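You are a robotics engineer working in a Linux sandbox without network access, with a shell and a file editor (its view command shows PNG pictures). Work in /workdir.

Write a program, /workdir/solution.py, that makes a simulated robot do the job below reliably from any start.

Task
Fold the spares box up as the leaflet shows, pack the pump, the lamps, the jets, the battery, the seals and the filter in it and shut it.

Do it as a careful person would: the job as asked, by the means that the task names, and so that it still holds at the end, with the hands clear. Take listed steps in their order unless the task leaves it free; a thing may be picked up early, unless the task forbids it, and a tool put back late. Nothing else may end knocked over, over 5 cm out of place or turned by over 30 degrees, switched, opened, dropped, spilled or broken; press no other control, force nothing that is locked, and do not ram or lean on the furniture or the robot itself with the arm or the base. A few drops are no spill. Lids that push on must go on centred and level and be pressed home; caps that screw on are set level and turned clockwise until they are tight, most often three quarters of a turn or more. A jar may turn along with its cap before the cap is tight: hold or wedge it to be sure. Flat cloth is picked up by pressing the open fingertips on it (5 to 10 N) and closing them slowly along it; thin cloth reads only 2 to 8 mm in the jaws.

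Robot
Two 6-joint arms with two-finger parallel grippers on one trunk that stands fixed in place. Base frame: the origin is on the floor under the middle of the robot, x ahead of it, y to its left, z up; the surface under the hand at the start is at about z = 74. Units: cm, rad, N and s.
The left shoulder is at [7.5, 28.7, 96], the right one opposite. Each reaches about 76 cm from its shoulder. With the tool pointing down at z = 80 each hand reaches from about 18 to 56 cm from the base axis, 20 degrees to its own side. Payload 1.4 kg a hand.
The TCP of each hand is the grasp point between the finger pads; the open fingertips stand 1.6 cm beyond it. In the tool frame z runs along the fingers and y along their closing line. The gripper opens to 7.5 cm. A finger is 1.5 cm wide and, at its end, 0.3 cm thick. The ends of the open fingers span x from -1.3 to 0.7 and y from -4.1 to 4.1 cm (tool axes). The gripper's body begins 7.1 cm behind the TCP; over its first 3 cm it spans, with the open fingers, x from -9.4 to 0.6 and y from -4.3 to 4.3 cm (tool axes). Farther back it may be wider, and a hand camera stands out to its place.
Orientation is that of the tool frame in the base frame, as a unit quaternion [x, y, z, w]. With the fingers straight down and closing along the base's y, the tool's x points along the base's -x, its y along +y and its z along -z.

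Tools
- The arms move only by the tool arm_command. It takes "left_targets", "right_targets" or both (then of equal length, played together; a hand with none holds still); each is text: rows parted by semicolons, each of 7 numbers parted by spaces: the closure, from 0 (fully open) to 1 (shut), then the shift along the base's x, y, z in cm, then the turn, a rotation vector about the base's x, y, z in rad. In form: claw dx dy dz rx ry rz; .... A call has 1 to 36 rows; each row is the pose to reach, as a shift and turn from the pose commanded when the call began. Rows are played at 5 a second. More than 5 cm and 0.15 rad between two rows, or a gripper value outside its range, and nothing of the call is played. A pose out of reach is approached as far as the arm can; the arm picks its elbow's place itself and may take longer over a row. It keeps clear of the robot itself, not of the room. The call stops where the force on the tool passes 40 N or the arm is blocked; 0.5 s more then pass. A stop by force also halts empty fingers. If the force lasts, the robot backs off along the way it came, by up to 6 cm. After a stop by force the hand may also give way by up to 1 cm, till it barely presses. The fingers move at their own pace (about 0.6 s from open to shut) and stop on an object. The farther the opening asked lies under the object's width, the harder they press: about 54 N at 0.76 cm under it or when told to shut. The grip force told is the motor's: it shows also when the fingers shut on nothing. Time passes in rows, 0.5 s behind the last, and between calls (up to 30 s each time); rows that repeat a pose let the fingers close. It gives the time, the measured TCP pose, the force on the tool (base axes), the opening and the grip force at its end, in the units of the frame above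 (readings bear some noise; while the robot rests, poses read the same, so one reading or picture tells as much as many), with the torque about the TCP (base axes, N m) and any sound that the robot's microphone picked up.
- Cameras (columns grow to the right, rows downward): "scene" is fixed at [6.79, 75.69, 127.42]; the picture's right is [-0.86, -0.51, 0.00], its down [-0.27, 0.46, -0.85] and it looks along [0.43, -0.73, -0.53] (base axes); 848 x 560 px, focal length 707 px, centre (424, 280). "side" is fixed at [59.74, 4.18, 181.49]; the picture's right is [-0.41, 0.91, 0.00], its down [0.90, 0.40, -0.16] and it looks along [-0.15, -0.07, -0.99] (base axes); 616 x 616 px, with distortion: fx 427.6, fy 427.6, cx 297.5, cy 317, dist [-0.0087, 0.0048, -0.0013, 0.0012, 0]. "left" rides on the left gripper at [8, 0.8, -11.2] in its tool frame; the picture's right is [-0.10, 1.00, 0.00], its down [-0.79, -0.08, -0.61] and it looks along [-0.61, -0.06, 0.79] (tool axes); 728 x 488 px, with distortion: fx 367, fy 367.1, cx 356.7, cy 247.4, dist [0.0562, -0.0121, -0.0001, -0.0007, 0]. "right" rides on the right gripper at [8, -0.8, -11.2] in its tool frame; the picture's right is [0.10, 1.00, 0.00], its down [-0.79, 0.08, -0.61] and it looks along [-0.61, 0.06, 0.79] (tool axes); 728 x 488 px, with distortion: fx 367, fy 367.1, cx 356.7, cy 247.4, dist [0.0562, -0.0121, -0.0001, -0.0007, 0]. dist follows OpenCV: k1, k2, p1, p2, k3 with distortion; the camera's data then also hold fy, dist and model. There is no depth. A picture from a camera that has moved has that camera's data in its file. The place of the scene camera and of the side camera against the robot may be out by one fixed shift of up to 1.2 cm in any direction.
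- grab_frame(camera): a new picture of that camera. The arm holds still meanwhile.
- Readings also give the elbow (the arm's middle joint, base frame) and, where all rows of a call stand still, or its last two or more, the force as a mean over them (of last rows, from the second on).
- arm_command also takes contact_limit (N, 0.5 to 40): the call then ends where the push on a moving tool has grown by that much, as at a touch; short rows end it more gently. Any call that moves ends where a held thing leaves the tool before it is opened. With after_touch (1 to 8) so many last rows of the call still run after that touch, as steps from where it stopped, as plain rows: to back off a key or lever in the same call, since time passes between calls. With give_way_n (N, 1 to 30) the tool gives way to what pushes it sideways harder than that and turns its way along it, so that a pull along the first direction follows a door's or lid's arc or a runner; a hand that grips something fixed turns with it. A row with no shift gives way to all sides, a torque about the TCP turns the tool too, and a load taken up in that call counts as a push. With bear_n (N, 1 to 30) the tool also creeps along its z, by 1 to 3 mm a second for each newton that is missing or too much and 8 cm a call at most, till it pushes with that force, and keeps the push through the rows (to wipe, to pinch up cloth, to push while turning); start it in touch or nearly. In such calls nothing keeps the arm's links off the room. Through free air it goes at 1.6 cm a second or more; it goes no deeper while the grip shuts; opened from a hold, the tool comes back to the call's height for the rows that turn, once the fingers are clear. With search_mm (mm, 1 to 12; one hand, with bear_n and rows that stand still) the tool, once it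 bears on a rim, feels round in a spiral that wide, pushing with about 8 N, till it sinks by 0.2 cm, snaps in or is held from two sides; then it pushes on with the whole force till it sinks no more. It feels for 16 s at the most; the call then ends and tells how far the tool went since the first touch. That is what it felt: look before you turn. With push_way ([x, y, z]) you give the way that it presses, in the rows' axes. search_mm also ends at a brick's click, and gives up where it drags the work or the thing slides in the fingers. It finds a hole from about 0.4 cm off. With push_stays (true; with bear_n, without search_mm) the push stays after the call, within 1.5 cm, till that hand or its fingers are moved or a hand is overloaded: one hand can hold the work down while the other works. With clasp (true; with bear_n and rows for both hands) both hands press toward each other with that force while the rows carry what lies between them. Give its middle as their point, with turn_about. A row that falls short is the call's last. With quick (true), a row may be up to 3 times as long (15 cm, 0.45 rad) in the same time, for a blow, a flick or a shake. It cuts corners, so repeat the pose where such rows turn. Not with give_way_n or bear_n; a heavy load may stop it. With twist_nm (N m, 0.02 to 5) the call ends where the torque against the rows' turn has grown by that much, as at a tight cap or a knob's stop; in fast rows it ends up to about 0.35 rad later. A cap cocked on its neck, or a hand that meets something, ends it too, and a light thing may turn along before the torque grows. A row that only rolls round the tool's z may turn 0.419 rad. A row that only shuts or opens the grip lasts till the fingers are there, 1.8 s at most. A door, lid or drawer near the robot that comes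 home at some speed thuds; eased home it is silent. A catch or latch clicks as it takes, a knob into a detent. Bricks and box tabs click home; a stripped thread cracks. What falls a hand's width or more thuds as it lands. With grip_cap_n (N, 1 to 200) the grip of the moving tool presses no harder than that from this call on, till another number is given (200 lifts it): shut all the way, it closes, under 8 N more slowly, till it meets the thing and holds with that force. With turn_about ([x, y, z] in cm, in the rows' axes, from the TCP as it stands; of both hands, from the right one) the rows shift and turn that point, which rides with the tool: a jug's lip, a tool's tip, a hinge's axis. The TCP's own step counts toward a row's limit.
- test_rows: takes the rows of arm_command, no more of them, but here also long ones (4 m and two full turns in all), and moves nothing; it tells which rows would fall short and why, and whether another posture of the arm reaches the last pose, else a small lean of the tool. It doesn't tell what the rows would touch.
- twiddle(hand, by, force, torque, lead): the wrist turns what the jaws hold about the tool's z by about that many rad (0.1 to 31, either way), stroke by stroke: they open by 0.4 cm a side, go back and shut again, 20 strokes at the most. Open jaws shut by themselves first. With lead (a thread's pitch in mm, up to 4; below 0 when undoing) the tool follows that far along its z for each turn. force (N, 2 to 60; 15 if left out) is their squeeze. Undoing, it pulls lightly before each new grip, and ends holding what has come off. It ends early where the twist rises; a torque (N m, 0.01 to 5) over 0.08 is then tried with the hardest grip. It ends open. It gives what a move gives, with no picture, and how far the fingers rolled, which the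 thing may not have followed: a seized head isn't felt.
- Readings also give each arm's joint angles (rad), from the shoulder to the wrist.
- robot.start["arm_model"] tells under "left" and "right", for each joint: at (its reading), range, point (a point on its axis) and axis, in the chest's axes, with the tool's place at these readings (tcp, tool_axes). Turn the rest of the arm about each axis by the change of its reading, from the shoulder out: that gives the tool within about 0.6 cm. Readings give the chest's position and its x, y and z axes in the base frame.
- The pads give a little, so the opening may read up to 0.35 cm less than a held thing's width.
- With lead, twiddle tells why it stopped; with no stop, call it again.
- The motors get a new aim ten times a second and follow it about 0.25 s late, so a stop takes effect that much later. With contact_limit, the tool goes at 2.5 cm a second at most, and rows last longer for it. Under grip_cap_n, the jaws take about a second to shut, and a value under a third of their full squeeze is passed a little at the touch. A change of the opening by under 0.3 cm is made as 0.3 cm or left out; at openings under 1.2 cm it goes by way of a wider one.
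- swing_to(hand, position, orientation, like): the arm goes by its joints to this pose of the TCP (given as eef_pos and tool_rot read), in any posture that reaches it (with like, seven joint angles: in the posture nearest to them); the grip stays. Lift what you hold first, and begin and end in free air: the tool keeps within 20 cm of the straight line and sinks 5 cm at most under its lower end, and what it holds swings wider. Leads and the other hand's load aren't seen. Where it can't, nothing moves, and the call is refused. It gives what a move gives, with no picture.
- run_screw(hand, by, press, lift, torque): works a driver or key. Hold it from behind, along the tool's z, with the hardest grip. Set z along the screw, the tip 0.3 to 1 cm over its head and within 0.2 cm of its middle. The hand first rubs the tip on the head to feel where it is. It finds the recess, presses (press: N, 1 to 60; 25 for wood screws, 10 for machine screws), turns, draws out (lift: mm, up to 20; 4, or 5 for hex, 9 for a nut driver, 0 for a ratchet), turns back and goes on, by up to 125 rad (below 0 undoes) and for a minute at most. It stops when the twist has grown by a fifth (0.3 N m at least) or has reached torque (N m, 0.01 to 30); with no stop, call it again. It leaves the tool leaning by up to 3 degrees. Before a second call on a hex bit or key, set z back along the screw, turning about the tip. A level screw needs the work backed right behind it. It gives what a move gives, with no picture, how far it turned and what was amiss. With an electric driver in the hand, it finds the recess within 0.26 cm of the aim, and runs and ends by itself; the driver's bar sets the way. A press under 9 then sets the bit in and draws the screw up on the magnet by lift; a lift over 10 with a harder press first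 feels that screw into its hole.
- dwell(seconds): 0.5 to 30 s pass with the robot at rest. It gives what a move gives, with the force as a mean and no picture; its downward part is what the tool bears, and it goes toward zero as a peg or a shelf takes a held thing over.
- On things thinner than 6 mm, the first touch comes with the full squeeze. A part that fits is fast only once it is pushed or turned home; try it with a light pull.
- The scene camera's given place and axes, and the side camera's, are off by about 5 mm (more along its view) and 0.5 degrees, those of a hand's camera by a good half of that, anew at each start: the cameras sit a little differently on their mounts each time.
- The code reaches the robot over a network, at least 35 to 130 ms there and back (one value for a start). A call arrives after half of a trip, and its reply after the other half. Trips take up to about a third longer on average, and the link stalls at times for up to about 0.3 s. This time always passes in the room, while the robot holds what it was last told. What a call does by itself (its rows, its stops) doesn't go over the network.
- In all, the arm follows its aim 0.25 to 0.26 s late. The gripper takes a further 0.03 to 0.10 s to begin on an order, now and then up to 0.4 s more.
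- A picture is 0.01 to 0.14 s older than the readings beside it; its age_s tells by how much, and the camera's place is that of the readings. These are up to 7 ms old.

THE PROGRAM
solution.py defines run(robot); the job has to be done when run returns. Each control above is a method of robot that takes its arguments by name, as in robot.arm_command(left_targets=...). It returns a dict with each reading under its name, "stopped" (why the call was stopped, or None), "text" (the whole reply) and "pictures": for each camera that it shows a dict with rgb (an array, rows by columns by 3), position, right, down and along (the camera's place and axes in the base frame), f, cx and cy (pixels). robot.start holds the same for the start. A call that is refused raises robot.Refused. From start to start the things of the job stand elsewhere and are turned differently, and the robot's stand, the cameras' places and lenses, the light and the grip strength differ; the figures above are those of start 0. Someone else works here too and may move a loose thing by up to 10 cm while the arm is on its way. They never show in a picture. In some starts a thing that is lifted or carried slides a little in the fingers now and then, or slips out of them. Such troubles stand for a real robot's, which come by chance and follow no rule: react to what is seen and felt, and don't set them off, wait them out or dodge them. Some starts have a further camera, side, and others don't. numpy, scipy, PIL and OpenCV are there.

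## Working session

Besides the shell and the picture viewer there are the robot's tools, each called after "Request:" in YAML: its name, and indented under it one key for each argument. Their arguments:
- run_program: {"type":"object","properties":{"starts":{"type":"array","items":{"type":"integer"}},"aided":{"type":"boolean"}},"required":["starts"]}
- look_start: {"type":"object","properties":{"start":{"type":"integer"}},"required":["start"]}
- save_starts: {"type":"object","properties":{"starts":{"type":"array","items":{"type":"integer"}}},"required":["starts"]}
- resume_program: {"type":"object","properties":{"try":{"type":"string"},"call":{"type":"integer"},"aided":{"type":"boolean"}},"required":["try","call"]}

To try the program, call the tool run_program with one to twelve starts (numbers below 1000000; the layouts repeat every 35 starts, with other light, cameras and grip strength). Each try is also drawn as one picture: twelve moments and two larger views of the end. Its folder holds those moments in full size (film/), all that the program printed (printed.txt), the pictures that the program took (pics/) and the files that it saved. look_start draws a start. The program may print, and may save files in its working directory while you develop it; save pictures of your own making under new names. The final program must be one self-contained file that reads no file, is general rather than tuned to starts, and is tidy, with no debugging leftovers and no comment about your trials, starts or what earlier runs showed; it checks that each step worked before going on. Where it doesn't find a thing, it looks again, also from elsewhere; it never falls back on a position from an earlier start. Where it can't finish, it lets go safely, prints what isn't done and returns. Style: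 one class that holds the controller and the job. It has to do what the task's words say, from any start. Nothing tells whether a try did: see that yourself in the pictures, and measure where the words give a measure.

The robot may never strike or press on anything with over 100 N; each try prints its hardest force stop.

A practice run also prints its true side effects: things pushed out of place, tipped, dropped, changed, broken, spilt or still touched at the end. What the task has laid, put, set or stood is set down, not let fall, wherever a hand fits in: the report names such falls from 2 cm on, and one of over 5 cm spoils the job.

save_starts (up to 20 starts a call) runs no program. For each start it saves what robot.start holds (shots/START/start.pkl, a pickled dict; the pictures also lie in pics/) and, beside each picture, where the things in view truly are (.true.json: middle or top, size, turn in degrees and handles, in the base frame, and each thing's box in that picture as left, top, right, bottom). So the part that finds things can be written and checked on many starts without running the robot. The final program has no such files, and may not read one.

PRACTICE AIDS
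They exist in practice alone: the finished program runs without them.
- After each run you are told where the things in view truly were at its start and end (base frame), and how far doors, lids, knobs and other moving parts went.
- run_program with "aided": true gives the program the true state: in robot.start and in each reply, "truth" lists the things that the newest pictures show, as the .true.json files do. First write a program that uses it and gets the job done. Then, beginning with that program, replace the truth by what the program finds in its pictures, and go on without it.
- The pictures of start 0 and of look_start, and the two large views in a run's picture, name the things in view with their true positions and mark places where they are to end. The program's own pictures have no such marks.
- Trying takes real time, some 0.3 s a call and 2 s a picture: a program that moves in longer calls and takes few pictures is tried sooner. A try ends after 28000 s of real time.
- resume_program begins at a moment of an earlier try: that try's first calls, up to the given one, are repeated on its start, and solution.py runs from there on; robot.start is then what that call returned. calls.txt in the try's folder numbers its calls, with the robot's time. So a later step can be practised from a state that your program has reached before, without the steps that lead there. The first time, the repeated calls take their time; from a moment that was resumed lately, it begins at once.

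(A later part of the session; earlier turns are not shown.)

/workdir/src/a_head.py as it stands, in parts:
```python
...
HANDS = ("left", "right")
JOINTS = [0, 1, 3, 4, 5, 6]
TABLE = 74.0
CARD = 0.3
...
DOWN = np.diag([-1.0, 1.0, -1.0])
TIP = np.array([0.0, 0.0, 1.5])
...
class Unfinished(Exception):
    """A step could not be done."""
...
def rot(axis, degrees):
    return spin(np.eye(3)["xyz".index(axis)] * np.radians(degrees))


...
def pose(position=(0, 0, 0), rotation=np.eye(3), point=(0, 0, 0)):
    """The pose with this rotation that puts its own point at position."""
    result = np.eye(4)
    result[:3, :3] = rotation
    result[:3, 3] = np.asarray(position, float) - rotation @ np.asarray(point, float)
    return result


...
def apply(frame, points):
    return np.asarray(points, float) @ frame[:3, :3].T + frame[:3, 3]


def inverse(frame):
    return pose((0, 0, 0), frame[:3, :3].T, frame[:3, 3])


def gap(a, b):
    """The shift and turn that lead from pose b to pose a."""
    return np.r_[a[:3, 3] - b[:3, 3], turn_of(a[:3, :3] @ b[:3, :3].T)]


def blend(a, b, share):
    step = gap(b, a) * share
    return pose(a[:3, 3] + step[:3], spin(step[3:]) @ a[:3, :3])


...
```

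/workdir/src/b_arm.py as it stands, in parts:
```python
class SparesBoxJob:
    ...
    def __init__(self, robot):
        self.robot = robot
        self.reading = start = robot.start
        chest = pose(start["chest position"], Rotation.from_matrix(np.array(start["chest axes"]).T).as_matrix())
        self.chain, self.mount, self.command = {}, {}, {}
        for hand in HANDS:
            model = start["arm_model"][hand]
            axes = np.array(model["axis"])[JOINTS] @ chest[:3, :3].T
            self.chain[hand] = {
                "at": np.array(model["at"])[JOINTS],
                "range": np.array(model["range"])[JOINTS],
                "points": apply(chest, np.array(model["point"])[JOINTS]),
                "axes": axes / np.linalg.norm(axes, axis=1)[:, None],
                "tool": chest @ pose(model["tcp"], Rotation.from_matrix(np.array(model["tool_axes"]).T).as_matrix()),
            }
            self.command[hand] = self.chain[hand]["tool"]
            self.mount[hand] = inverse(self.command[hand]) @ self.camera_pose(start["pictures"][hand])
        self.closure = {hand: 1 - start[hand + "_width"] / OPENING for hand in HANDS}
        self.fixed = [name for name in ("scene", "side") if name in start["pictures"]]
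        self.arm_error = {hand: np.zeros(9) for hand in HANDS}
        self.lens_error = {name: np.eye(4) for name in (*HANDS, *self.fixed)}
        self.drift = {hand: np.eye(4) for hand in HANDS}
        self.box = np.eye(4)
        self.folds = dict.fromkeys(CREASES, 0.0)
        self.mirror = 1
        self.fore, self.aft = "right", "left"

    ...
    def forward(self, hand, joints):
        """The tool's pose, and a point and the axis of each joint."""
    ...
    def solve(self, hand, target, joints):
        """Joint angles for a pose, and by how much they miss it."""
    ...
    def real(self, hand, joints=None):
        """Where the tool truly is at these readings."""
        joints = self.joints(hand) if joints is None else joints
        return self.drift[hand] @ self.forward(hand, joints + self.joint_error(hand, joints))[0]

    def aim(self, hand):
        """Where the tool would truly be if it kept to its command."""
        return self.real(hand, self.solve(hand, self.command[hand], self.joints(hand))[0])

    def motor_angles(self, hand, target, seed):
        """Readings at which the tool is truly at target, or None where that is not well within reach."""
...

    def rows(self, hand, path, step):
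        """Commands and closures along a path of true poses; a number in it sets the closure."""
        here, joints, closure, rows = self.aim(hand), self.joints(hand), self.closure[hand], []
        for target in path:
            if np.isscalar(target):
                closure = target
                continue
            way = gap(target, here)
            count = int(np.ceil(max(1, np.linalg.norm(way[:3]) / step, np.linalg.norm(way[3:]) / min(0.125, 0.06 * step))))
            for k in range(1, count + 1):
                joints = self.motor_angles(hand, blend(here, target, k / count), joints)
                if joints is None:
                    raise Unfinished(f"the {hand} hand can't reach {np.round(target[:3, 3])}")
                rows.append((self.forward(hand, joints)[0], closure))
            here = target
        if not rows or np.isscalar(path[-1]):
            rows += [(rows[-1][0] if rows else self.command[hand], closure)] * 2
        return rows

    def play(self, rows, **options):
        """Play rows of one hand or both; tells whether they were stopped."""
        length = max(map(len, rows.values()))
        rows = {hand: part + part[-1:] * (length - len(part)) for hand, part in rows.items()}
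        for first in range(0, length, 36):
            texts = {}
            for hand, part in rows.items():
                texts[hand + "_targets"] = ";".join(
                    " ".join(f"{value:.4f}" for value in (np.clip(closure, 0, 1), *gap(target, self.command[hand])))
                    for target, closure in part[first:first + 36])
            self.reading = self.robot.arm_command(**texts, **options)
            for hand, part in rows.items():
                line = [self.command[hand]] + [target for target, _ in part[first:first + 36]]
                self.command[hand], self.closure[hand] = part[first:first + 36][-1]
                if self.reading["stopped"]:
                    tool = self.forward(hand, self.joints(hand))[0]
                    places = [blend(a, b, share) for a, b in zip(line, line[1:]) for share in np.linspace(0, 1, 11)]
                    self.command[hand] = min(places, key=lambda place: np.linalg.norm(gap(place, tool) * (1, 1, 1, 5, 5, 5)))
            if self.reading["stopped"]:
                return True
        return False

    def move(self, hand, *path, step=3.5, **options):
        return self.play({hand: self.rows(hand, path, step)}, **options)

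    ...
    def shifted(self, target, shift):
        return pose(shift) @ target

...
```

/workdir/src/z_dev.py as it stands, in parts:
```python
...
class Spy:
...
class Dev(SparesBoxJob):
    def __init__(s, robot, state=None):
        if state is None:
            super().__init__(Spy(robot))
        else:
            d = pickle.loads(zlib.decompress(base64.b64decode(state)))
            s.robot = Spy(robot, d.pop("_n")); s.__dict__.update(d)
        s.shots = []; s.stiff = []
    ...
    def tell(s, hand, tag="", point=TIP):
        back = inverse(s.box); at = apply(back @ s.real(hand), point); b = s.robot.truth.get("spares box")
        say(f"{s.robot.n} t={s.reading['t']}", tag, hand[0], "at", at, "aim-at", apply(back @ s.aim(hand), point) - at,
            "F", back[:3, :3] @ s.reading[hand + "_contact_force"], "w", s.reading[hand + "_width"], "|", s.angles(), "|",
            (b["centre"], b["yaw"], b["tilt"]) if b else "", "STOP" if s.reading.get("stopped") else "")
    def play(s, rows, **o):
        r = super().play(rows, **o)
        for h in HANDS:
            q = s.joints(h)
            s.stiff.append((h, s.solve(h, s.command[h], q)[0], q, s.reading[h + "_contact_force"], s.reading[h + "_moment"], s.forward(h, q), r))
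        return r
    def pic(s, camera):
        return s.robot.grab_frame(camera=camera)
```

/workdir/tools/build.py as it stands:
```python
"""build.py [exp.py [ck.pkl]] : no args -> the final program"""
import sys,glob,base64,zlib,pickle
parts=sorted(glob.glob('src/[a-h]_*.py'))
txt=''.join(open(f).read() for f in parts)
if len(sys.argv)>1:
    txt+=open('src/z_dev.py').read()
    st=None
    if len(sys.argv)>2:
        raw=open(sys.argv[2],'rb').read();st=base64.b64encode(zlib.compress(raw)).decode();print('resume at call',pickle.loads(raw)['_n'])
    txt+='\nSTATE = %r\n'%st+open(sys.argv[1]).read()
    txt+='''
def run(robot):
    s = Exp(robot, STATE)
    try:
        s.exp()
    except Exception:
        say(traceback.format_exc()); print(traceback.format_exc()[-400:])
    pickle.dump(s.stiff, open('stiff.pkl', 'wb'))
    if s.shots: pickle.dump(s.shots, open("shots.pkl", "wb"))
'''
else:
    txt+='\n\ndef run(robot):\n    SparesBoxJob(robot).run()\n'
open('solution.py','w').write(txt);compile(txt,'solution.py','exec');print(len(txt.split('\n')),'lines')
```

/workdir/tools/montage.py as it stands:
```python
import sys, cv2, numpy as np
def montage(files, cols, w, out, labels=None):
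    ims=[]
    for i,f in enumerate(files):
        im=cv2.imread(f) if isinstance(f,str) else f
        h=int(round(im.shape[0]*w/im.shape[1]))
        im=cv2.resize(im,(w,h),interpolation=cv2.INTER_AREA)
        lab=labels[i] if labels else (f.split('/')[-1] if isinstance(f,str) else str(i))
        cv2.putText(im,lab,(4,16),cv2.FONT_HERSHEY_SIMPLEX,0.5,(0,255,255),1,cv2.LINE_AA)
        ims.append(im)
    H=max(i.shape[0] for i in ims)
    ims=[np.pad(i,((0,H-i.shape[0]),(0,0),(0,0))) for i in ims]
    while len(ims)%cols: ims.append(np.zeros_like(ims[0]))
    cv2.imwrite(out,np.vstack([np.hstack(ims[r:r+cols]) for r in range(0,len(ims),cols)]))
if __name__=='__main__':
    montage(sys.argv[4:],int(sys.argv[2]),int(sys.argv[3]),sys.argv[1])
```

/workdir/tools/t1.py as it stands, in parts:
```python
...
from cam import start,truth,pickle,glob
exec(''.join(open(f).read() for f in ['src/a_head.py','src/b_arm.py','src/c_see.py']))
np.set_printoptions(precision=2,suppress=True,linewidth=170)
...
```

```bash
cd /workdir; python3 - <<'E'
s=open('src/b_arm.py').read()
a=s.index("    def rows(self");b=s.index("    def play(self")
s=s[:a]+'''    def rows(self, hand, path, step):
        """Commands and closures along a path of true poses.

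        A number in the path sets the closure. A pose may be paired with a force that the fingertips
        are to exert there: the soft joints are then aimed that much beyond it."""
        here, joints, closure, push = self.aim(hand), self.joints(hand), self.closure[hand], self.push[hand]
        rows = []
        for entry in path:
            if np.isscalar(entry):
                closure = entry
                continue
            target, force = (entry[0], np.asarray(entry[1], float)) if isinstance(entry, tuple) else (entry, np.zeros(3))
            way, change = gap(target, here), np.linalg.norm(force - push)
            count = int(np.ceil(max(1, (np.linalg.norm(way[:3]) + 0.25 * change) / step,
                                    np.linalg.norm(way[3:]) / min(0.125, 0.06 * step) + change / 4)))
            for share in np.arange(1, count + 1) / count:
                joints = self.motor_angles(hand, blend(here, target, share), joints)
                if joints is None:
                    raise Unfinished(f"the {hand} hand can't reach {np.round(target[:3, 3])}")
                exerted = push + share * (force - push)
                rows.append((self.forward(hand, joints + self.lean(hand, joints, exerted))[0], closure, exerted))
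            here, push = target, force
        if not rows or np.isscalar(path[-1]):
            rows += [(rows[-1][0] if rows else self.command[hand], closure, push)] * 2
        return rows

'''+s[b:]
s=s.replace("for target, closure in part[first:first + 36])","for target, closure, _ in part[first:first + 36])")
s=s.replace("[target for target, _ in part[first:first + 36]]","[row[0] for row in part[first:first + 36]]")
s=s.replace("self.command[hand], self.closure[hand] = part","self.command[hand], self.closure[hand], self.push[hand] = part")
s=s.replace("                    tool = self.forward(hand, self.joints(hand))[0]\n","                    tool, self.push[hand] = self.forward(hand, self.joints(hand))[0], np.zeros(3)\n")
s=s.replace('''        return self.real(hand, self.solve(hand, self.command[hand], self.joints(hand))[0])
''','''        joints = commanded = self.solve(hand, self.command[hand], self.joints(hand))[0]
        for _ in range(4):
            joints = commanded - self.lean(hand, joints, self.push[hand])
        return self.real(hand, joints)

    def lean(self, hand, joints, force):
        """How far the joints give way under a force that the fingertips exert."""
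        tool, points, axes = self.forward(hand, joints)
        return (np.cross(apply(tool, TIP) - points, force) * axes).sum(1) / STIFFNESS
''')
s=s.replace("        self.fixed = [name","        self.push = {hand: np.zeros(3) for hand in HANDS}\n        self.fixed = [name")
open('src/b_arm.py','w').write(s)
s=open('src/a_head.py').read()
s=s.replace("TABLE = 74.0","STIFFNESS = np.array([8000, 8000, 8000, 1000, 1000, 1000.0])  # N cm / rad\nTABLE = 74.0")
open('src/a_head.py','w').write(s)
s=open('src/z_dev.py').read()
s=s.replace("""s.robot = Spy(robot, d.pop("_n")); s.__dict__.update(d)""","""s.robot = Spy(robot, d.pop("_n")); s.push = {hand: np.zeros(3) for hand in HANDS}; s.__dict__.update(d)""")
open('src/z_dev.py','w').write(s)
E
cat > exp/x2.py <<'E'
class Exp(Dev):
    def exp(s):
        B=s.box
        h='right';Y=-4
        RR=rot('y',15)@rot('z',90)@rot('y',-10)@DOWN
        pt=(0,-3.75,1.5)
        P=lambda *p:B@pose(p,RR,pt)
        F=lambda *f:B[:3,:3]@f
        s.move(h,P(14,Y-8,12),P(16.2,Y,3));s.tell(h,'',pt)
        s.move(h,(P(16.2,Y,0.3),F(0,0,-3)),step=0.7);s.tell(h,'touch',pt)
        z=apply(inverse(B)@s.real(h),pt)[2]
        for f in [3,6,10]:
            s.move(h,(P(15.2,Y,z),F(-f,0,-2)),step=0.5);s.tell(h,'in',pt)
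        s.pic(h)
        for a in [0,3,6,9,12,15,20,25,30,40]:
            t=np.radians(a);r=5.05
            s.move(h,(P(10.15+r*np.cos(t),Y,z+r*np.sin(t)),F(-10*np.cos(t),0,1-6*np.sin(t))),step=0.5);s.tell(h,'up%d'%a,pt)
        s.pic(h)
        for a in [45,60,75,90,100,110,120]:
            r=3.5;t=np.radians(a)
            s.move(h,P(10.15+r*np.cos(t),Y,z+r*np.sin(t)),step=0.5);s.tell(h,'a%d'%a,pt)
            if a in(20,90,120): s.pic(h);s.tell(h,'pic',pt)
        s.move(h,P(13,Y,4),P(14,Y,9),step=1);s.tell(h,'off',pt);s.pic(h);s.pic('scene');s.tell(h,'',pt)
        s.reading=s.robot.dwell(seconds=10);s.pic(h);s.tell(h,'',pt)
E
python3 tools/build.py exp/x2.py runs/010_start10/ck_held.pkl
```

```text
resume at call 34
744 lines
```

Request:
resume_program:
  try: "runs/010_start10"
  call: 34
  aided: true

```text
start 10: the program ran to its end; ended at 49 s after 0 calls; force stops 0; side effects: spares box is still touched; picture: runs/013_start10/film.png
truly, at the start (base frame, cm): spares box middle [34.9, 1.3, 74.1], turned -9.0 degrees; pump middle [64.8, 42.1, 75.0], turned -92.0 degrees; spares box inside top [34.9, 1.5, 74.3], turned -9.0 degrees; lamps middle [21.8, 36.0, 74.8], turned 100.0 degrees; jets middle [48.6, 41.2, 74.9], turned -56.0 degrees; battery middle [47.7, -23.5, 75.0], turned -49.0 degrees; seals middle [22.6, -26.4, 74.8], turned 124.0 degrees; filter middle [32.2, -39.1, 75.0], turned -131.0 degrees; spares box left back ear middle [23.9, 13.9, 74.1], turned to 0.0 degrees (shut 90.0, open 0.0); spares box back wall middle [36.5, 12.0, 74.1], turned to -0.0 degrees (shut 90.0, open 0.0); spares box left lid wing middle [26.5, 24.3, 74.1], turned to 0.0 degrees (shut 90.0, open 0.0); spares box lid middle [38.1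, 22.2, 74.1], turned to 0.0 degrees (shut 90.0, open 0.0); spares box left side middle [22.2, 3.3, 74.1], turned to 0.0 degrees (shut 90.0, open 0.0); spares box lid flap middle [39.6, 32.0, 74.1], turned to 0.0 degrees (shut 90.0, open 0.0); spares box right back ear middle [49.2, 10.0, 74.1], turned to 0.0 degrees (shut 90.0, open 0.0); spares box right lid wing middle [49.7, 20.8, 74.1], turned to 0.0 degrees (shut 90.0, open 0.0)
truly, at the end (base frame, cm): spares box middle [34.9, 1.3, 74.1], turned -9.0 degrees; pump middle [64.8, 42.1, 75.0], turned -92.0 degrees; spares box inside top [34.9, 1.5, 74.3], turned -9.0 degrees; lamps middle [21.8, 36.0, 74.8], turned 100.0 degrees; jets middle [48.6, 41.2, 74.9], turned -56.0 degrees; battery middle [47.7, -23.5, 75.0], turned -49.0 degrees; seals middle [22.6, -26.4, 74.8], turned 124.0 degrees; filter middle [32.2, -39.1, 75.0], turned -131.0 degrees; spares box back wall middle [36.5, 12.0, 74.1], turned to 0.0 degrees (shut 90.0, open 0.0); spares box left back ear middle [23.9, 13.9, 74.1], turned to 0.0 degrees (shut 90.0, open 0.0); spares box left side middle [22.2, 3.3, 74.1], turned to 0.0 degrees (shut 90.0, open 0.0); spares box right back ear middle [49.2, 10.0, 74.1], turned to 0.0 degrees (shut 90.0, open 0.0); spares box right side middle [47.6, -0.6, 74.1], turned to 0.0 degrees (shut 90.0, open 0.0); spares box lid middle [38.1, 22.2, 74.1], turned to -0.0 degrees (shut 90.0, open 0.0); spares box front wall middle [33.3, -9.4, 74.2], turned to -0.0 degrees (shut 90.0, open 0.0); spares box left lid wing middle [26.5, 24.3, 74.1], turned to 0.0 degrees (shut 90.0, open 0.0)
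truly, parts that move: spares box left back ear turns from 90 (shut) to 0 (open) degrees: 0 at the start, 0 to 0 on the way, 0 at the end; spares box back wall turns from 90 (shut) to 0 (open) degrees: -0 at the start, -0 to -0 on the way, 0 at the end; spares box left lid wing turns from 90 (shut) to 0 (open) degrees: 0 at the start, 0 to 0 on the way, 0 at the end; spares box lid turns from 90 (shut) to 0 (open) degrees: 0 at the start, 0 to 0 on the way, -0 at the end; spares box left side turns from 90 (shut) to 0 (open) degrees: 0 at the start, 0 to 0 on the way, 0 at the end; spares box lid flap turns from 90 (shut) to 0 (open) degrees: 0 at the start, 0 to 0 on the way, 0 at the end; spares box right back ear turns from 90 (shut) to 0 (open) degrees: 0 at the start, 0 to 0 on the way, 0 at the end; spares box right lid wing turns from 90 (shut) to 0 (open) degrees: 0 at the start, 0 to 0 on the way, 0 at the end
ell(h,'',pt)
    ~~~~~~^^^^^^^^^^^^^^^^^^^^^^^^^^^^
  File "solution.py", line 364, in move
    return self.play({hand: self.rows(hand, path, step)}, **options)
                            ~~~~~~~~~^^^^^^^^^^^^^^^^^^
  File "solution.py", line 333, in rows
    raise Unfinished(f"the {hand} hand can't reach {np.round(target[:3, 3])}")
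<run_path>.Unfinished: the right hand can't reach [47. -5. 79.]
```

```bash
cd /workdir; R=$(ls -d runs/* | tail -1); cat $R/dbg.txt | cut -c1-200; python3 tools/montage.py tmp/m.png 2 600 $(ls $R/pics/*right.png | tail -6| head -4)
```

```text
Traceback (most recent call last):
  File "solution.py", line 739, in run
    s.exp()
    ~~~~~^^
  File "solution.py", line 719, in exp
    s.move(h,P(14,Y-8,12),P(16.2,Y,3));s.tell(h,'',pt)
    ~~~~~~^^^^^^^^^^^^^^^^^^^^^^^^^^^^
  File "solution.py", line 364, in move
    return self.play({hand: self.rows(hand, path, step)}, **options)
                            ~~~~~~~~~^^^^^^^^^^^^^^^^^^
  File "solution.py", line 333, in rows
    raise Unfinished(f"the {hand} hand can't reach {np.round(target[:3, 3])}")
<run_path>.Unfinished: the right hand can't reach [47. -5. 79.]
ls: cannot access 'runs/013_start10/pics/*right.png': No such file or directory
Traceback (most recent call last):
  File "/workdir/tools/montage.py", line 16, in <module>
    montage(sys.argv[4:],int(sys.argv[2]),int(sys.argv[3]),sys.argv[1])
    ~~~~~~~^^^^^^^^^^^^^^^^^^^^^^^^^^^^^^^^^^^^^^^^^^^^^^^^^^^^^^^^^^^^
  File "/workdir/tools/montage.py", line 11, in montage
    H=max(i.shape[0] for i in ims)
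ValueError: max() iterable argument is empty
```

```bash
cd /workdir; sed -i "s/rot('y',15)@rot('z',90)@rot('y',-10)/rot('y',12)@rot('z',90)@rot('y',-22)/" exp/x2.py; python3 tools/build.py exp/x2.py runs/010_start10/ck_held.pkl
```

```text
resume at call 34
744 lines
```

Request:
resume_program:
  try: "runs/010_start10"
  call: 34
  aided: true

```text
start 10: the program ran to its end; ended at 89 s after 31 calls; force stops 0; side effects: spares box is still touched; picture: runs/014_start10/film.png
truly, at the start (base frame, cm): spares box middle [34.9, 1.3, 74.1], turned -9.0 degrees; pump middle [64.8, 42.1, 75.0], turned -92.0 degrees; spares box inside top [34.9, 1.5, 74.3], turned -9.0 degrees; lamps middle [21.8, 36.0, 74.8], turned 100.0 degrees; jets middle [48.6, 41.2, 74.9], turned -56.0 degrees; battery middle [47.7, -23.5, 75.0], turned -49.0 degrees; seals middle [22.6, -26.4, 74.8], turned 124.0 degrees; filter middle [32.2, -39.1, 75.0], turned -131.0 degrees; spares box left back ear middle [23.9, 13.9, 74.1], turned to 0.0 degrees (shut 90.0, open 0.0); spares box back wall middle [36.5, 12.0, 74.1], turned to -0.0 degrees (shut 90.0, open 0.0); spares box left lid wing middle [26.5, 24.3, 74.1], turned to 0.0 degrees (shut 90.0, open 0.0); spares box lid middle [38.1, 22.2, 74.1], turned to 0.0 degrees (shut 90.0, open 0.0); spares box left side middle [22.2, 3.3, 74.1], turned to 0.0 degrees (shut 90.0, open 0.0); spares box lid flap middle [39.6, 32.0, 74.1], turned to 0.0 degrees (shut 90.0, open 0.0); spares box right back ear middle [49.2, 10.0, 74.1], turned to 0.0 degrees (shut 90.0, open 0.0); spares box right lid wing middle [49.7, 20.8, 74.1], turned to 0.0 degrees (shut 90.0, open 0.0)
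truly, at the end (base frame, cm): spares box middle [34.3, 1.0, 74.1], turned -12.0 degrees; pump middle [64.8, 42.1, 75.0], turned -92.0 degrees; spares box inside top [34.3, 1.2, 74.3], turned -12.0 degrees; lamps middle [21.8, 36.0, 74.8], turned 100.0 degrees; jets middle [48.6, 41.2, 74.9], turned -56.0 degrees; battery middle [47.7, -23.5, 75.0], turned -49.0 degrees; seals middle [22.6, -26.4, 74.8], turned 124.0 degrees; filter middle [32.2, -39.1, 75.0], turned -131.0 degrees; spares box back wall middle [36.5, 11.6, 74.1], turned to 0.1 degrees (shut 90.0, open 0.0); spares box right side middle [46.8, -1.6, 74.2], turned to 0.1 degrees (shut 90.0, open 0.0); spares box right front ear middle [44.6, -12.1, 74.2], turned to -0.0 degrees (shut 90.0, open 0.0); spares box left back ear middle [23.9, 14.1, 74.2], turned to 0.1 degrees (shut 90.0, open 0.0); spares box left side middle [21.7, 3.6, 74.2], turned to 0.1 degrees (shut 90.0, open 0.0); spares box right back ear middle [49.0, 8.9, 74.2], turned to 0.1 degrees (shut 90.0, open 0.0); spares box lid middle [38.6, 21.7, 74.2], turned to -0.1 degrees (shut 90.0, open 0.0); spares box front wall middle [32.1, -9.6, 74.2], turned to 0.1 degrees (shut 90.0, open 0.0)
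truly, parts that move: spares box left back ear turns from 90 (shut) to 0 (open) degrees: 0 at the start, 0 to 0.1 on the way, 0.1 at the end; spares box back wall turns from 90 (shut) to 0 (open) degrees: -0 at the start, -0 to 0.1 on the way, 0.1 at the end; spares box left lid wing turns from 90 (shut) to 0 (open) degrees: 0 at the start, 0 to 0 on the way, 0 at the end; spares box lid turns from 90 (shut) to 0 (open) degrees: 0 at the start, -0.1 to 0 on the way, -0.1 at the end; spares box left side turns from 90 (shut) to 0 (open) degrees: 0 at the start, 0 to 0.1 on the way, 0.1 at the end; spares box lid flap turns from 90 (shut) to 0 (open) degrees: 0 at the start, 0 to 0 on the way, 0 at the end; spares box right back ear turns from 90 (shut) to 0 (open) degrees: 0 at the start, 0 to 0.1 on the way, 0.1 at the end; spares box right lid wing turns from 90 (shut) to 0 (open) degrees: 0 at the start, 0 to 0 on the way, 0 at the end
```

```bash
cd /workdir; R=$(ls -d runs/* | tail -1); cat $R/dbg.txt | cut -c1-200; python3 tools/montage.py tmp/m.png 2 600 $(ls $R/pics/*right.png | tail -6| head -4)
```

```text
35 t=53.0  r at [16.1  -3.91  2.93] aim-at [ 0.1  -0.09  0.07] F [-1.43 -1.23 -0.4 ] w 7.49 |  | ([34.9, 1.3, 74.1], -9.0, 0) 
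36 t=54.6 touch r at [16.01 -4.39  0.39] aim-at [ 0.19  0.39 -0.09] F [-3.59 -2.28  3.6 ] w 7.49 |  | ([34.9, 1.3, 74.1], -9.0, 0) 
37 t=56.0 in r at [15.28 -4.2   0.47] aim-at [-0.08  0.2  -0.08] F [ 4.35 -0.64  2.6 ] w 7.49 |  | ([34.9, 1.3, 74.1], -9.0, 0) 
38 t=56.9 in r at [15.03 -4.18  0.44] aim-at [ 0.17  0.18 -0.05] F [ 7.8  -0.72  3.5 ] w 7.49 |  | ([34.9, 1.3, 74.1], -9.0, 0) 
39 t=58.3 in r at [14.83 -4.22  0.39] aim-at [0.37 0.22 0.  ] F [ 7.25 -1.71  1.9 ] w 7.49 |  | ([34.9, 1.3, 74.1], -9.0, 0) 
41 t=59.4 up0 r at [14.84 -4.22  0.41] aim-at [ 0.36  0.22 -0.02] F [ 7.56 -3.08 -0.5 ] w 7.49 |  | ([34.9, 1.3, 74.1], -9.0, 0) 
42 t=60.1 up3 r at [14.84 -4.21  0.41] aim-at [0.35 0.21 0.24] F [ 9.09 -1.83 -0.1 ] w 7.49 |  | ([34.9, 1.3, 74.1], -9.0, 0) 
43 t=60.9 up6 r at [14.88 -4.23  0.5 ] aim-at [0.29 0.23 0.42] F [ 8.1  -1.98 -1.  ] w 7.49 |  | ([34.9, 1.3, 74.1], -9.0, 0) 
44 t=61.7 up9 r at [14.88 -4.23  0.5 ] aim-at [0.26 0.23 0.68] F [ 9.66 -1.64 -1.  ] w 7.49 |  | ([34.9, 1.3, 74.1], -9.0, 0) 
45 t=62.4 up12 r at [14.8  -4.29  0.49] aim-at [0.29 0.29 0.95] F [ 9.7  -1.84 -0.9 ] w 7.49 |  | ([34.9, 1.3, 74.1], -9.0, 0) 
46 t=63.2 up15 r at [14.68 -4.44  0.78] aim-at [0.35 0.44 0.92] F [13.08 -0.2  -1.8 ] w 7.49 | S+=3 | ([34.8, 1.2, 74.1], -9.0, 0) 
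47 t=64.2 up20 r at [14.5  -4.67  0.93] aim-at [0.4  0.67 1.19] F [10.41 -1.22 -1.4 ] w 7.49 | S+=5 | ([34.6, 1.2, 74.1], -10.0, 0) 
48 t=65.1 up25 r at [14.24 -4.98  1.04] aim-at [0.49 0.98 1.49] F [ 9.71 -1.94 -1.5 ] w 7.49 | S+=6 | ([34.5, 1.1, 74.1], -11.0, 0) 
49 t=66.1 up30 r at [14.08 -5.25  1.19] aim-at [0.44 1.25 1.73] F [ 8.28 -1.85 -2.4 ] w 7.49 | S+=8 | ([34.3, 1.0, 74.1], -11.0, 0) 
50 t=67.3 up40 r at [ 7.88 -5.61  1.51] aim-at [6.14 1.61 2.13] F [ 1.92  1.31 -1.4 ] w 7.49 |  | ([34.3, 1.0, 74.1], -12.0, 0) 
52 t=69.5 a45 r at [12.26 -3.85  2.38] aim-at [ 0.36 -0.15  0.49] F [1.64 1.16 0.  ] w 7.49 |  | ([34.3, 1.0, 74.1], -12.0, 0) 
53 t=70.7 a60 r at [11.73 -3.93  2.97] aim-at [ 0.17 -0.07  0.46] F [ 2.07  1.64 -1.7 ] w 7.49 |  | ([34.3, 1.0, 74.1], -12.0, 0) 
54 t=71.7 a75 r at [10.8  -4.08  3.38] aim-at [0.26 0.08 0.39] F [2.39 1.58 0.  ] w 7.49 |  | ([34.3, 1.0, 74.1], -12.0, 0) 
55 t=72.7 a90 r at [10.02 -3.94  3.44] aim-at [ 0.13 -0.06  0.45] F [ 1.43 -0.08 -1.2 ] w 7.49 |  | ([34.3, 1.0, 74.1], -12.0, 0) 
56 t=72.7 pic r at [10.02 -3.94  3.44] aim-at [ 0.13 -0.06  0.45] F [ 1.43 -0.08 -1.2 ] w 7.49 |  | ([34.3, 1.0, 74.1], -12.0, 0) 
57 t=73.7 a100 r at [ 9.31 -4.06  3.4 ] aim-at [0.24 0.06 0.44] F [1.57 0.95 1.2 ] w 7.49 |  | ([34.3, 1.0, 74.1], -12.0, 0) 
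58 t=74.7 a110 r at [ 8.78 -3.86  3.27] aim-at [ 0.17 -0.14  0.41] F [2.07 1.64 0.1 ] w 7.49 |  | ([34.3, 1.0, 74.1], -12.0, 0) 
59 t=75.6 a120 r at [ 8.04 -3.97  2.89] aim-at [ 0.36 -0.03  0.54] F [0.34 1.06 0.3 ] w 7.49 |  | ([34.3, 1.0, 74.1], -12.0, 0) 
60 t=75.6 pic r at [ 8.04 -3.97  2.89] aim-at [ 0.36 -0.03  0.54] F [0.34 1.06 0.3 ] w 7.49 |  | ([34.3, 1.0, 74.1], -12.0, 0) 
61 t=78.5 off r at [13.67 -3.98  8.32] aim-at [ 0.33 -0.02  0.68] F [-2.59 -2.22  0.1 ] w 7.49 |  | ([34.3, 1.0, 74.1], -12.0, 0) 
63 t=78.5  r at [13.67 -3.98  8.32] aim-at [ 0.33 -0.02  0.68] F [-2.59 -2.22  0.1 ] w 7.49 |  | ([34.3, 1.0, 74.1], -12.0, 0) 
65 t=89.2  r at [13.75 -3.92  8.38] aim-at [ 0.25 -0.08  0.62] F [ 0.3   0.05 -0.4 ] w 7.49 |  | ([34.3, 1.0, 74.1], -12.0, 0) 
```

```bash
cd /workdir; python3 - <<'E'
s=open('src/b_arm.py').read()
s=s.replace('''(entry[0], np.asarray(entry[1], float)) if isinstance(entry, tuple) else (entry, np.zeros(3))''','''(entry[0], np.r_[entry[1], 0, 0, 0][:6]) if isinstance(entry, tuple) else (entry, np.zeros(6))''')
s=s.replace("np.linalg.norm(force - push)","np.linalg.norm((force - push) / (1, 1, 1, 24, 24, 24))")
s=s.replace("self.joints(hand))[0], np.zeros(3)\n","self.joints(hand))[0], np.zeros(6)\n")
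s=s.replace("self.push = {hand: np.zeros(3) for hand in HANDS}","self.push = {hand: np.zeros(6) for hand in HANDS}")
s=s.replace("(np.cross(apply(tool, TIP) - points, force) * axes)","((np.cross(apply(tool, TIP) - points, force[:3]) + force[3:]) * axes)")
open('src/b_arm.py','w').write(s)
s=open('src/z_dev.py').read()
s=s.replace("np.zeros(3) for hand","np.zeros(6) for hand")
s=s.replace('''"w", s.reading[hand + "_width"],''','''"M", back[:3, :3] @ s.reading[hand + "_moment"], "w", s.reading[hand + "_width"], "g", s.reading[hand + "_grip_force"], "rot", np.degrees(back[:3, :3] @ gap(s.real(hand), s.aim(hand))[3:]).round(1),''')
open('src/z_dev.py','w').write(s)
E
cat > exp/x3.py <<'E'
class Exp(Dev):
    def exp(s):
        B=s.box
        h='right';Y=0
        R0=rot('z',90)@rot('y',-22)@DOWN
        def W(a,P,T,w):
            R=rot('y',2.3-a)@R0
            pt=(0.5,w/2,1.5)
            T_=B@pose((8.6,Y,0.3),R,pt)
            d=T_[:3,:3]@(0,w/2,0)
            return T_,np.r_[0,0,T-P,np.cross(d,(0,0,-P))+np.cross(-d,(0,0,T))]
        pt=(0.5,-3.75,1.5)
        s.move(h,s.shifted(W(0,0,0,7.5)[0],(-2,-6,10)),s.shifted(W(0,0,0,7.5)[0],(0,0,2)));s.tell(h,'',pt)
        s.move(h,W(0,8,-4,7.5),step=0.7);s.tell(h,'touch',pt)
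        s.move(h,W(0,20,-2,7.2),step=0.7);s.tell(h,'press',pt);s.pic(h)
        s.move(h,1,grip_cap_n=10);s.tell(h,'grip',pt);s.pic(h)
        for a in [0,3,6,9,12,15,18,21,24,27,30]:
            w=s.reading[h+'_width']
            s.move(h,W(a,20,min(3,1+a/3),w),step=1);s.tell(h,'up%d'%a,(0.5,-w/2,1.5))
            if a in (15,30): s.pic(h)
        s.move(h,0);s.tell(h,'open',pt)
        s.move(h,s.shifted(s.aim(h),(0,0,6)));s.pic(h);s.pic('scene');s.tell(h,'off',pt)
        s.reading=s.robot.dwell(seconds=10);s.pic(h);s.tell(h,'',pt)
E
python3 tools/build.py exp/x3.py runs/010_start10/ck_cal.pkl
```

```text
resume at call 31
743 lines
```

Request:
resume_program:
  try: "runs/010_start10"
  call: 31
  aided: true

```text
start 10: the program ran to its end; ended at 82 s after 25 calls; force stops 0; side effects: none; picture: runs/015_start10/film.png
truly, at the start (base frame, cm): spares box middle [34.9, 1.3, 74.1], turned -9.0 degrees; pump middle [64.8, 42.1, 75.0], turned -92.0 degrees; spares box inside top [34.9, 1.5, 74.3], turned -9.0 degrees; lamps middle [21.8, 36.0, 74.8], turned 100.0 degrees; jets middle [48.6, 41.2, 74.9], turned -56.0 degrees; battery middle [47.7, -23.5, 75.0], turned -49.0 degrees; seals middle [22.6, -26.4, 74.8], turned 124.0 degrees; filter middle [32.2, -39.1, 75.0], turned -131.0 degrees; spares box left back ear middle [23.9, 13.9, 74.1], turned to 0.0 degrees (shut 90.0, open 0.0); spares box back wall middle [36.5, 12.0, 74.1], turned to -0.0 degrees (shut 90.0, open 0.0); spares box left lid wing middle [26.5, 24.3, 74.1], turned to 0.0 degrees (shut 90.0, open 0.0); spares box lid middle [38.1, 22.2, 74.1], turned to 0.0 degrees (shut 90.0, open 0.0); spares box left side middle [22.2, 3.3, 74.1], turned to 0.0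 degrees (shut 90.0, open 0.0); spares box lid flap middle [39.6, 32.0, 74.1], turned to 0.0 degrees (shut 90.0, open 0.0); spares box right back ear middle [49.2, 10.0, 74.1], turned to 0.0 degrees (shut 90.0, open 0.0); spares box right lid wing middle [49.7, 20.8, 74.1], turned to 0.0 degrees (shut 90.0, open 0.0)
truly, at the end (base frame, cm): spares box middle [34.9, 1.3, 74.1], turned -9.0 degrees; pump middle [64.8, 42.1, 75.0], turned -92.0 degrees; spares box inside top [34.9, 1.5, 74.3], turned -9.0 degrees; lamps middle [21.8, 36.0, 74.8], turned 100.0 degrees; jets middle [48.6, 41.2, 74.9], turned -56.0 degrees; battery middle [47.7, -23.5, 75.0], turned -49.0 degrees; seals middle [22.6, -26.4, 74.8], turned 124.0 degrees; filter middle [32.2, -39.1, 75.0], turned -131.0 degrees; spares box right side middle [47.5, -0.6, 74.2], turned to 0.1 degrees (shut 90.0, open 0.0); spares box right front ear middle [45.9, -11.2, 74.2], turned to 0.0 degrees (shut 90.0, open 0.0); spares box right back ear middle [49.2, 10.0, 74.2], turned to 0.1 degrees (shut 90.0, open 0.0); spares box front wall middle [33.2, -9.4, 74.2], turned to 0.1 degrees (shut 90.0, open 0.0); spares box wall top middle [32.8, -12.3, 74.2], turned to -0.0 degrees (shut 90.0, open 0.0); spares box back wall middle [36.5, 12.0, 74.2], turned to 0.0 degrees (shut 90.0, open 0.0); spares box left lid wing middle [26.5, 24.3, 74.2], turned to -0.0 degrees (shut 90.0, open 0.0); spares box lid flap middle [39.6, 32.0, 74.2], turned to 0.0 degrees (shut 90.0, open 0.0)
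truly, parts that move: spares box left back ear turns from 90 (shut) to 0 (open) degrees: 0 at the start, 0 to 0 on the way, 0 at the end; spares box back wall turns from 90 (shut) to 0 (open) degrees: -0 at the start, -0 to 0.1 on the way, 0 at the end; spares box left lid wing turns from 90 (shut) to 0 (open) degrees: 0 at the start, 0 to 0 on the way, -0 at the end; spares box lid turns from 90 (shut) to 0 (open) degrees: 0 at the start, 0 to 0 on the way, 0 at the end; spares box left side turns from 90 (shut) to 0 (open) degrees: 0 at the start, 0 to 0 on the way, 0 at the end; spares box lid flap turns from 90 (shut) to 0 (open) degrees: 0 at the start, 0 to 0 on the way, 0 at the end; spares box right back ear turns from 90 (shut) to 0 (open) degrees: 0 at the start, 0 to 0.1 on the way, 0.1 at the end; spares box right lid wing turns from 90 (shut) to 0 (open) degrees: 0 at the start, 0 to 0 on the way, 0 at the end
```

```bash
cd /workdir; R=$(ls -d runs/* | tail -1); cat $R/dbg.txt | cut -c1-220; python3 tools/montage.py tmp/m.png 2 600 $(ls $R/pics/*right.png | tail -6| head -4)
```

```text
32 t=46.3  r at [16.41 -0.03  1.96] aim-at [-0.32  0.03  0.04] F [-2.45 -2.5   1.5 ] M [-0.05  0.03  0.02] w 7.49 g 0.0 rot [0.4 0.4 0. ] |  | ([34.9, 1.3, 74.1], -9.0, 0) 
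33 t=48.4 touch r at [15.83 -0.85  0.08] aim-at [ 0.2   0.8  -0.12] F [-1.66  0.25 14.3 ] M [-0.05 -0.4  -0.03] w 7.49 g 0.0 rot [-2.2 -0.2  0.1] |  | ([34.9, 1.3, 74.1], -9.0, 0) 
34 t=49.8 press r at [15.87 -1.   -0.04] aim-at [-1.    0.04 -0.59] F [-2.4  -0.17 24.3 ] M [-0.05  0.33 -0.02] w 7.49 g 0.0 rot [-0.7 -2.8  0.3] |  | ([34.9, 1.3, 74.1], -9.0, 0) 
36 t=55.7 grip r at [15.77 -1.01 -0.11] aim-at [-0.9   0.05 -0.53] F [-2.1  -1.44 24.3 ] M [-0.04  0.13 -0.03] w 6.79 g 6.2 rot [-0.6 -2.6  0.2] |  | ([34.9, 1.3, 74.1], -9.0, 0) 
38 t=56.9 up0 r at [15.48 -0.95  0.04] aim-at [-0.55  0.54 -0.29] F [-0.36 -0.26 20.  ] M [-0.05  0.65  0.18] w 6.79 g 6.4 rot [-1.4 -1.7  0. ] |  | ([34.9, 1.3, 74.1], -9.0, 0) 
39 t=58.4 up3 r at [15.43 -0.84  0.34] aim-at [-0.42  0.49 -0.21] F [-1.05 -1.07 16.3 ] M [-0.    0.61  0.  ] w 6.32 g 8.8 rot [-0.9 -1.1  0.1] | S+=4 | ([34.9, 1.3, 74.1], -9.0, 0) 
40 t=59.4 up6 r at [15.11 -0.73  0.77] aim-at [-0.52  0.44 -0.28] F [ 0.34 -0.25 17.7 ] M [-0.07  0.75  0.07] w 6.29 g 8.2 rot [-0.4 -1.1  0.1] | S+=7 | ([34.9, 1.3, 74.1], -9.0, 0) 
41 t=60.3 up9 r at [15.1  -0.79  1.05] aim-at [-0.59  0.47 -0.28] F [ 0.62 -0.11 17.1 ] M [ 0.    0.77 -0.02] w 6.29 g 7.6 rot [-0.8 -0.9 -0. ] | S+=10 | ([34.9, 1.3, 74.1], -9.0, 0) 
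42 t=61.9 up12 r at [14.33 -0.79  1.17] aim-at [ 0.11  0.44 -0.11] F [-2.19 -1.55 19.3 ] M [-0.05  0.47  0.04] w 4.6 g 0.1 rot [-1.6 -0.5  0.2] |  | ([34.9, 1.3, 74.1], -9.0, 0) 
43 t=62.9 up15 r at [12.59 -0.77  1.1 ] aim-at [ 0.09  0.35 -0.14] F [-0.46 -0.27 17.4 ] M [-0.03  0.24  0.02] w 2.99 g 0.1 rot [-1.3  0.   0.2] |  | ([34.9, 1.3, 74.1], -9.0, 0) 
45 t=63.9 up18 r at [10.99 -0.79  0.85] aim-at [ 0.06  0.31 -0.12] F [-1.48 -0.23 20.1 ] M [-0.03  0.14 -0.01] w 1.38 g 0.0 rot [-1.2  0.3  0.1] |  | ([34.9, 1.3, 74.1], -9.0, 0) 
46 t=65.0 up21 r at [ 9.46 -0.87  0.45] aim-at [ 0.02  0.33 -0.11] F [-1.19 -0.18 18.8 ] M [-0.04  0.01  0.  ] w 0.0 g 23.4 rot [-1.1 -0.4 -0.1] |  | ([34.9, 1.3, 74.1], -9.0, 0) 
47 t=66.0 up24 r at [ 8.64 -0.86  0.21] aim-at [-0.45  0.28 -0.33] F [ 0.45 -2.26 18.7 ] M [-0.03 -0.06  0.  ] w 0.0 g 23.8 rot [-0.9 -0.5 -0.2] |  | ([34.9, 1.3, 74.1], -9.0, 0) 
48 t=66.9 up27 r at [ 8.64 -0.93  0.18] aim-at [-0.42  0.36 -0.3 ] F [ 0.02 -1.41 18.7 ] M [-0.05 -0.12 -0.01] w 0.0 g 23.4 rot [-0.9 -1.  -0.7] |  | ([34.9, 1.3, 74.1], -9.0, 0) 
49 t=67.9 up30 r at [ 8.61 -0.93  0.17] aim-at [-0.35  0.36 -0.27] F [ 0.86 -0.98 16.8 ] M [-0.03 -0.07 -0.05] w 0.0 g 23.5 rot [-0.8 -0.8 -0.7] |  | ([34.9, 1.3, 74.1], -9.0, 0) 
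   ! stopped 51 stopped in row 2 (right hand): the arm was blocked (hand on something outside); the commanded pose is now the measured one
51 t=70.0 open r at [15.73 -1.02  5.75] aim-at [-10.2   -5.77 -11.64] F [ 0.12  0.52 -0.6 ] M [ 0.    0.   -0.04] w 7.49 g 0.0 rot [ 12.8 -25.4  -3.7] |  | ([34.9, 1.3, 74.1], -9.0, 0) STOP
54 t=71.0 off r at [14.62 -1.44  9.85] aim-at [-9.1  -5.35 -9.73] F [-0.02  0.1  -1.5 ] M [ 0.01 -0.04 -0.01] w 7.49 g 0.1 rot [ 11.1 -22.   -2.7] |  | ([34.9, 1.3, 74.1], -9.0, 0) 
56 t=81.7  r at [14.64 -1.39  9.87] aim-at [-9.11 -5.4  -9.75] F [-0.29 -0.75  0.5 ] M [ 0.   -0.01  0.03] w 7.49 g 0.1 rot [ 11.2 -22.   -2.7] |  | ([34.9, 1.3, 74.1], -9.0, 0) 
```

```bash
cd /workdir; python3 - <<'E'
s=open('src/b_arm.py').read()
s=s.replace('''                    self.command[hand] = min(places''','''                    places += [tool] * ("the measured one" in self.reading["stopped"])
                    self.command[hand] = min(places''')
open('src/b_arm.py','w').write(s)
E
cat > exp/x3.py <<'E'
class Exp(Dev):
    def exp(s):
        B=s.box
        h='right';Y=-2
        R0=rot('z',90)@rot('y',-15)@DOWN
        def W(a,P,T,w):
            R=rot('y',2.3-a)@R0
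            pt=(0.5,w/2,1.5)
            T_=B@pose((8.4,Y,0.3),R,pt)
            d=T_[:3,:3]@(0,w/2,0)
            return T_,np.r_[0,0,T-P,np.cross(d,(0,0,-P))+np.cross(-d,(0,0,T))]
        pt=(0.5,-3.75,1.5)
        s.move(h,s.shifted(W(0,0,0,7.5)[0],(-2,-6,10)),s.shifted(W(0,0,0,7.5)[0],(0,0,2)));s.tell(h,'',pt)
        s.move(h,W(0,12,-4,7.5),step=0.7);s.tell(h,'touch',pt)
        s.move(h,0.3,W(0,22,-2,7.2),step=0.7,grip_cap_n=22);s.tell(h,'press',pt);s.pic(h)
        for a in [0,3,6,9,12,15,18,21,24]:
            w=s.reading[h+'_width']
            if w<5.5: break
            s.move(h,W(a,22,min(5,1+a/3),w),step=1);s.tell(h,'up%d'%a,(0.5,-w/2,1.5))
            if a in (15,24): s.pic(h)
        s.move(h,W(a,5,3,w),step=1);s.tell(h,'less',pt)
        s.move(h,0,W(a,0,0,w));s.tell(h,'open',pt)
        s.move(h,s.shifted(s.aim(h),(0,0,6)));s.pic(h);s.pic('scene');s.tell(h,'off',pt)
        s.reading=s.robot.dwell(seconds=10);s.pic(h);s.tell(h,'',pt)
E
python3 tools/build.py exp/x3.py runs/010_start10/ck_cal.pkl
```

```text
resume at call 31
745 lines
```

Request:
resume_program:
  try: "runs/010_start10"
  call: 31
  aided: true

```text
start 10: the program ran to its end; ended at 67 s after 13 calls; force stops 0; side effects: none; picture: runs/016_start10/film.png
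truly, at the start (base frame, cm): spares box middle [34.9, 1.3, 74.1], turned -9.0 degrees; pump middle [64.8, 42.1, 75.0], turned -92.0 degrees; spares box inside top [34.9, 1.5, 74.3], turned -9.0 degrees; lamps middle [21.8, 36.0, 74.8], turned 100.0 degrees; jets middle [48.6, 41.2, 74.9], turned -56.0 degrees; battery middle [47.7, -23.5, 75.0], turned -49.0 degrees; seals middle [22.6, -26.4, 74.8], turned 124.0 degrees; filter middle [32.2, -39.1, 75.0], turned -131.0 degrees; spares box left back ear middle [23.9, 13.9, 74.1], turned to 0.0 degrees (shut 90.0, open 0.0); spares box back wall middle [36.5, 12.0, 74.1], turned to -0.0 degrees (shut 90.0, open 0.0); spares box left lid wing middle [26.5, 24.3, 74.1], turned to 0.0 degrees (shut 90.0, open 0.0); spares box lid middle [38.1, 22.2, 74.1], turned to 0.0 degrees (shut 90.0, open 0.0); spares box left side middle [22.2, 3.3, 74.1], turned to 0.0 degrees (shut 90.0, open 0.0); spares box lid flap middle [39.6, 32.0, 74.1], turned to 0.0 degrees (shut 90.0, open 0.0); spares box right back ear middle [49.2, 10.0, 74.1], turned to 0.0 degrees (shut 90.0, open 0.0); spares box right lid wing middle [49.7, 20.8, 74.1], turned to 0.0 degrees (shut 90.0, open 0.0)
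truly, at the end (base frame, cm): spares box middle [34.8, 1.3, 74.1], turned -9.0 degrees; pump middle [64.8, 42.1, 75.0], turned -92.0 degrees; spares box inside top [34.9, 1.5, 74.3], turned -9.0 degrees; lamps middle [21.8, 36.0, 74.8], turned 100.0 degrees; jets middle [48.6, 41.2, 74.9], turned -56.0 degrees; battery middle [47.7, -23.5, 75.0], turned -49.0 degrees; seals middle [22.6, -26.4, 74.8], turned 124.0 degrees; filter middle [32.2, -39.1, 75.0], turned -131.0 degrees; spares box right side middle [47.5, -0.6, 74.2], turned to 0.4 degrees (shut 90.0, open 0.0); spares box right front ear middle [45.9, -11.2, 74.2], turned to 0.0 degrees (shut 90.0, open 0.0); spares box right back ear middle [49.1, 10.0, 74.2], turned to 0.0 degrees (shut 90.0, open 0.0); spares box front wall middle [33.2, -9.4, 74.2], turned to 0.0 degrees (shut 90.0, open 0.0); spares box wall top middle [32.7, -12.3, 74.2], turned to 0.0 degrees (shut 90.0, open 0.0); spares box left lid wing middle [26.5, 24.3, 74.2], turned to -0.0 degrees (shut 90.0, open 0.0); spares box inner wall middle [32.3, -15.2, 74.2], turned to 0.0 degrees (shut 90.0, open 0.0); spares box back wall middle [36.5, 12.1, 74.2], turned to 0.0 degrees (shut 90.0, open 0.0)
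truly, parts that move: spares box left back ear turns from 90 (shut) to 0 (open) degrees: 0 at the start, 0 to 0 on the way, 0 at the end; spares box back wall turns from 90 (shut) to 0 (open) degrees: -0 at the start, -0 to -0 on the way, 0 at the end; spares box left lid wing turns from 90 (shut) to 0 (open) degrees: 0 at the start, 0 to 0 on the way, -0 at the end; spares box lid turns from 90 (shut) to 0 (open) degrees: 0 at the start, 0 to 0 on the way, 0 at the end; spares box left side turns from 90 (shut) to 0 (open) degrees: 0 at the start, 0 to 0 on the way, 0 at the end; spares box lid flap turns from 90 (shut) to 0 (open) degrees: 0 at the start, 0 to 0 on the way, 0 at the end; spares box right back ear turns from 90 (shut) to 0 (open) degrees: 0 at the start, 0 to 0 on the way, 0 at the end; spares box right lid wing turns from 90 (shut) to 0 (open) degrees: 0 at the start, 0 to 0 on the way, 0 at the end
```

```bash
cd /workdir; R=$(ls -d runs/* | tail -1); cat $R/dbg.txt | cut -c1-220; python3 tools/montage.py tmp/m.png 2 728 $(ls $R/pics/*right.png | tail -6| head -4)
```

```text
32 t=46.3  r at [16.1  -2.    1.93] aim-at [-0.21  0.    0.07] F [-1.88 -2.21  1.3 ] M [-0.03  0.01  0.03] w 7.49 g 0.0 rot [0.2 0.2 0. ] |  | ([34.9, 1.3, 74.1], -9.0, 0) 
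33 t=48.6 touch r at [15.55 -2.64  0.02] aim-at [ 0.15  0.47 -0.12] F [-2.   0.5 15.4] M [-0.05 -0.14 -0.06] w 7.49 g 0.0 rot [-1.9 -0.7  0.5] |  | ([34.9, 1.3, 74.1], -9.0, 0) 
34 t=50.0 press r at [15.67 -2.67 -0.08] aim-at [-1.14 -0.49 -0.51] F [ 0.84  1.14 24.8 ] M [-0.12  0.91  0.02] w 6.73 g 16.7 rot [ 0.4 -3.1  0.4] |  | ([34.9, 1.3, 74.1], -9.0, 0) 
36 t=51.4 up0 r at [15.59 -2.58  0.18] aim-at [-1.01  0.04 -0.42] F [ 1.66  1.67 21.5 ] M [-0.08  0.73  0.01] w 6.11 g 11.7 rot [-0.6 -2.7  0.2] | S+=2 | ([34.9, 1.3, 74.1], -9.0, 0) 
37 t=52.3 up3 r at [15.52 -2.55  0.61] aim-at [-1.53  0.05 -0.52] F [ 1.58  0.24 20.3 ] M [-0.1   0.64  0.15] w 5.46 g 8.9 rot [-0.  -3.3 -0.1] | S+=6 | ([34.9, 1.3, 74.1], -9.0, 0) 
38 t=54.1 less r at [16.24 -2.36  1.33] aim-at [-1.38  0.36 -0.61] F [2.8  1.55 2.  ] M [-0.08  0.12  0.01] w 5.33 g 2.2 rot [-0.4 -2.6 -0.3] | S+=9 | ([34.9, 1.3, 74.1], -9.0, 0) 
39 t=54.9 open r at [15.65 -2.25  1.28] aim-at [-0.78  0.25 -0.57] F [1.54 0.54 0.6 ] M [-0.07  0.01  0.06] w 7.49 g 0.1 rot [ 0.2 -1.  -0.2] |  | ([34.8, 1.3, 74.1], -9.0, 0) 
42 t=55.9 off r at [15.17 -2.57  6.41] aim-at [-0.3   0.57  0.31] F [-2.27 -1.67  0.4 ] M [ 0.01 -0.06  0.02] w 7.49 g 0.0 rot [-0.7 -0.1 -0.1] |  | ([34.8, 1.3, 74.1], -9.0, 0) 
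44 t=66.5  r at [15.13 -2.48  6.5 ] aim-at [-0.26  0.48  0.22] F [0.86 0.34 0.7 ] M [-0.02 -0.02  0.  ] w 7.49 g 0.1 rot [-0.6 -0.2  0. ] |  | ([34.8, 1.3, 74.1], -9.0, 0) 
```

```bash
cd /workdir; ls runs/016_start10/pics runs/016_start10/film runs/015_start10/pics; python3 - <<'E'
import cv2,glob,numpy as np
fs=sorted(glob.glob('runs/015_start10/pics/*right.png'))[:2]+sorted(glob.glob('runs/016_start10/pics/*right.png'))[:2]
ims=[cv2.resize(cv2.imread(f)[130:290,200:520],None,fx=3,fy=3,interpolation=cv2.INTER_CUBIC) for f in fs]
cv2.imwrite('tmp/m.png',np.vstack([np.hstack(ims[:2]),np.hstack(ims[2:])]))
E
```

```text
runs/015_start10/pics:
043_right.json
043_right.png
046_right.json
046_right.png
054_right.json
054_right.png
061_right.json
061_right.png
064_right.json
064_right.png
065_scene.json
065_scene.png
068_right.json
068_right.png

runs/016_start10/film:
00_39s.png
01_39s.png
02_46s.png
03_46s.png
04_51s.png
05_51s.png
06_56s.png
07_56s.png
08_67s.png
09_67s.png
10_67s.png
11_67s.png

runs/016_start10/pics:
044_right.json
044_right.png
051_right.json
051_right.png
052_scene.json
052_scene.png
055_right.json
055_right.png
```

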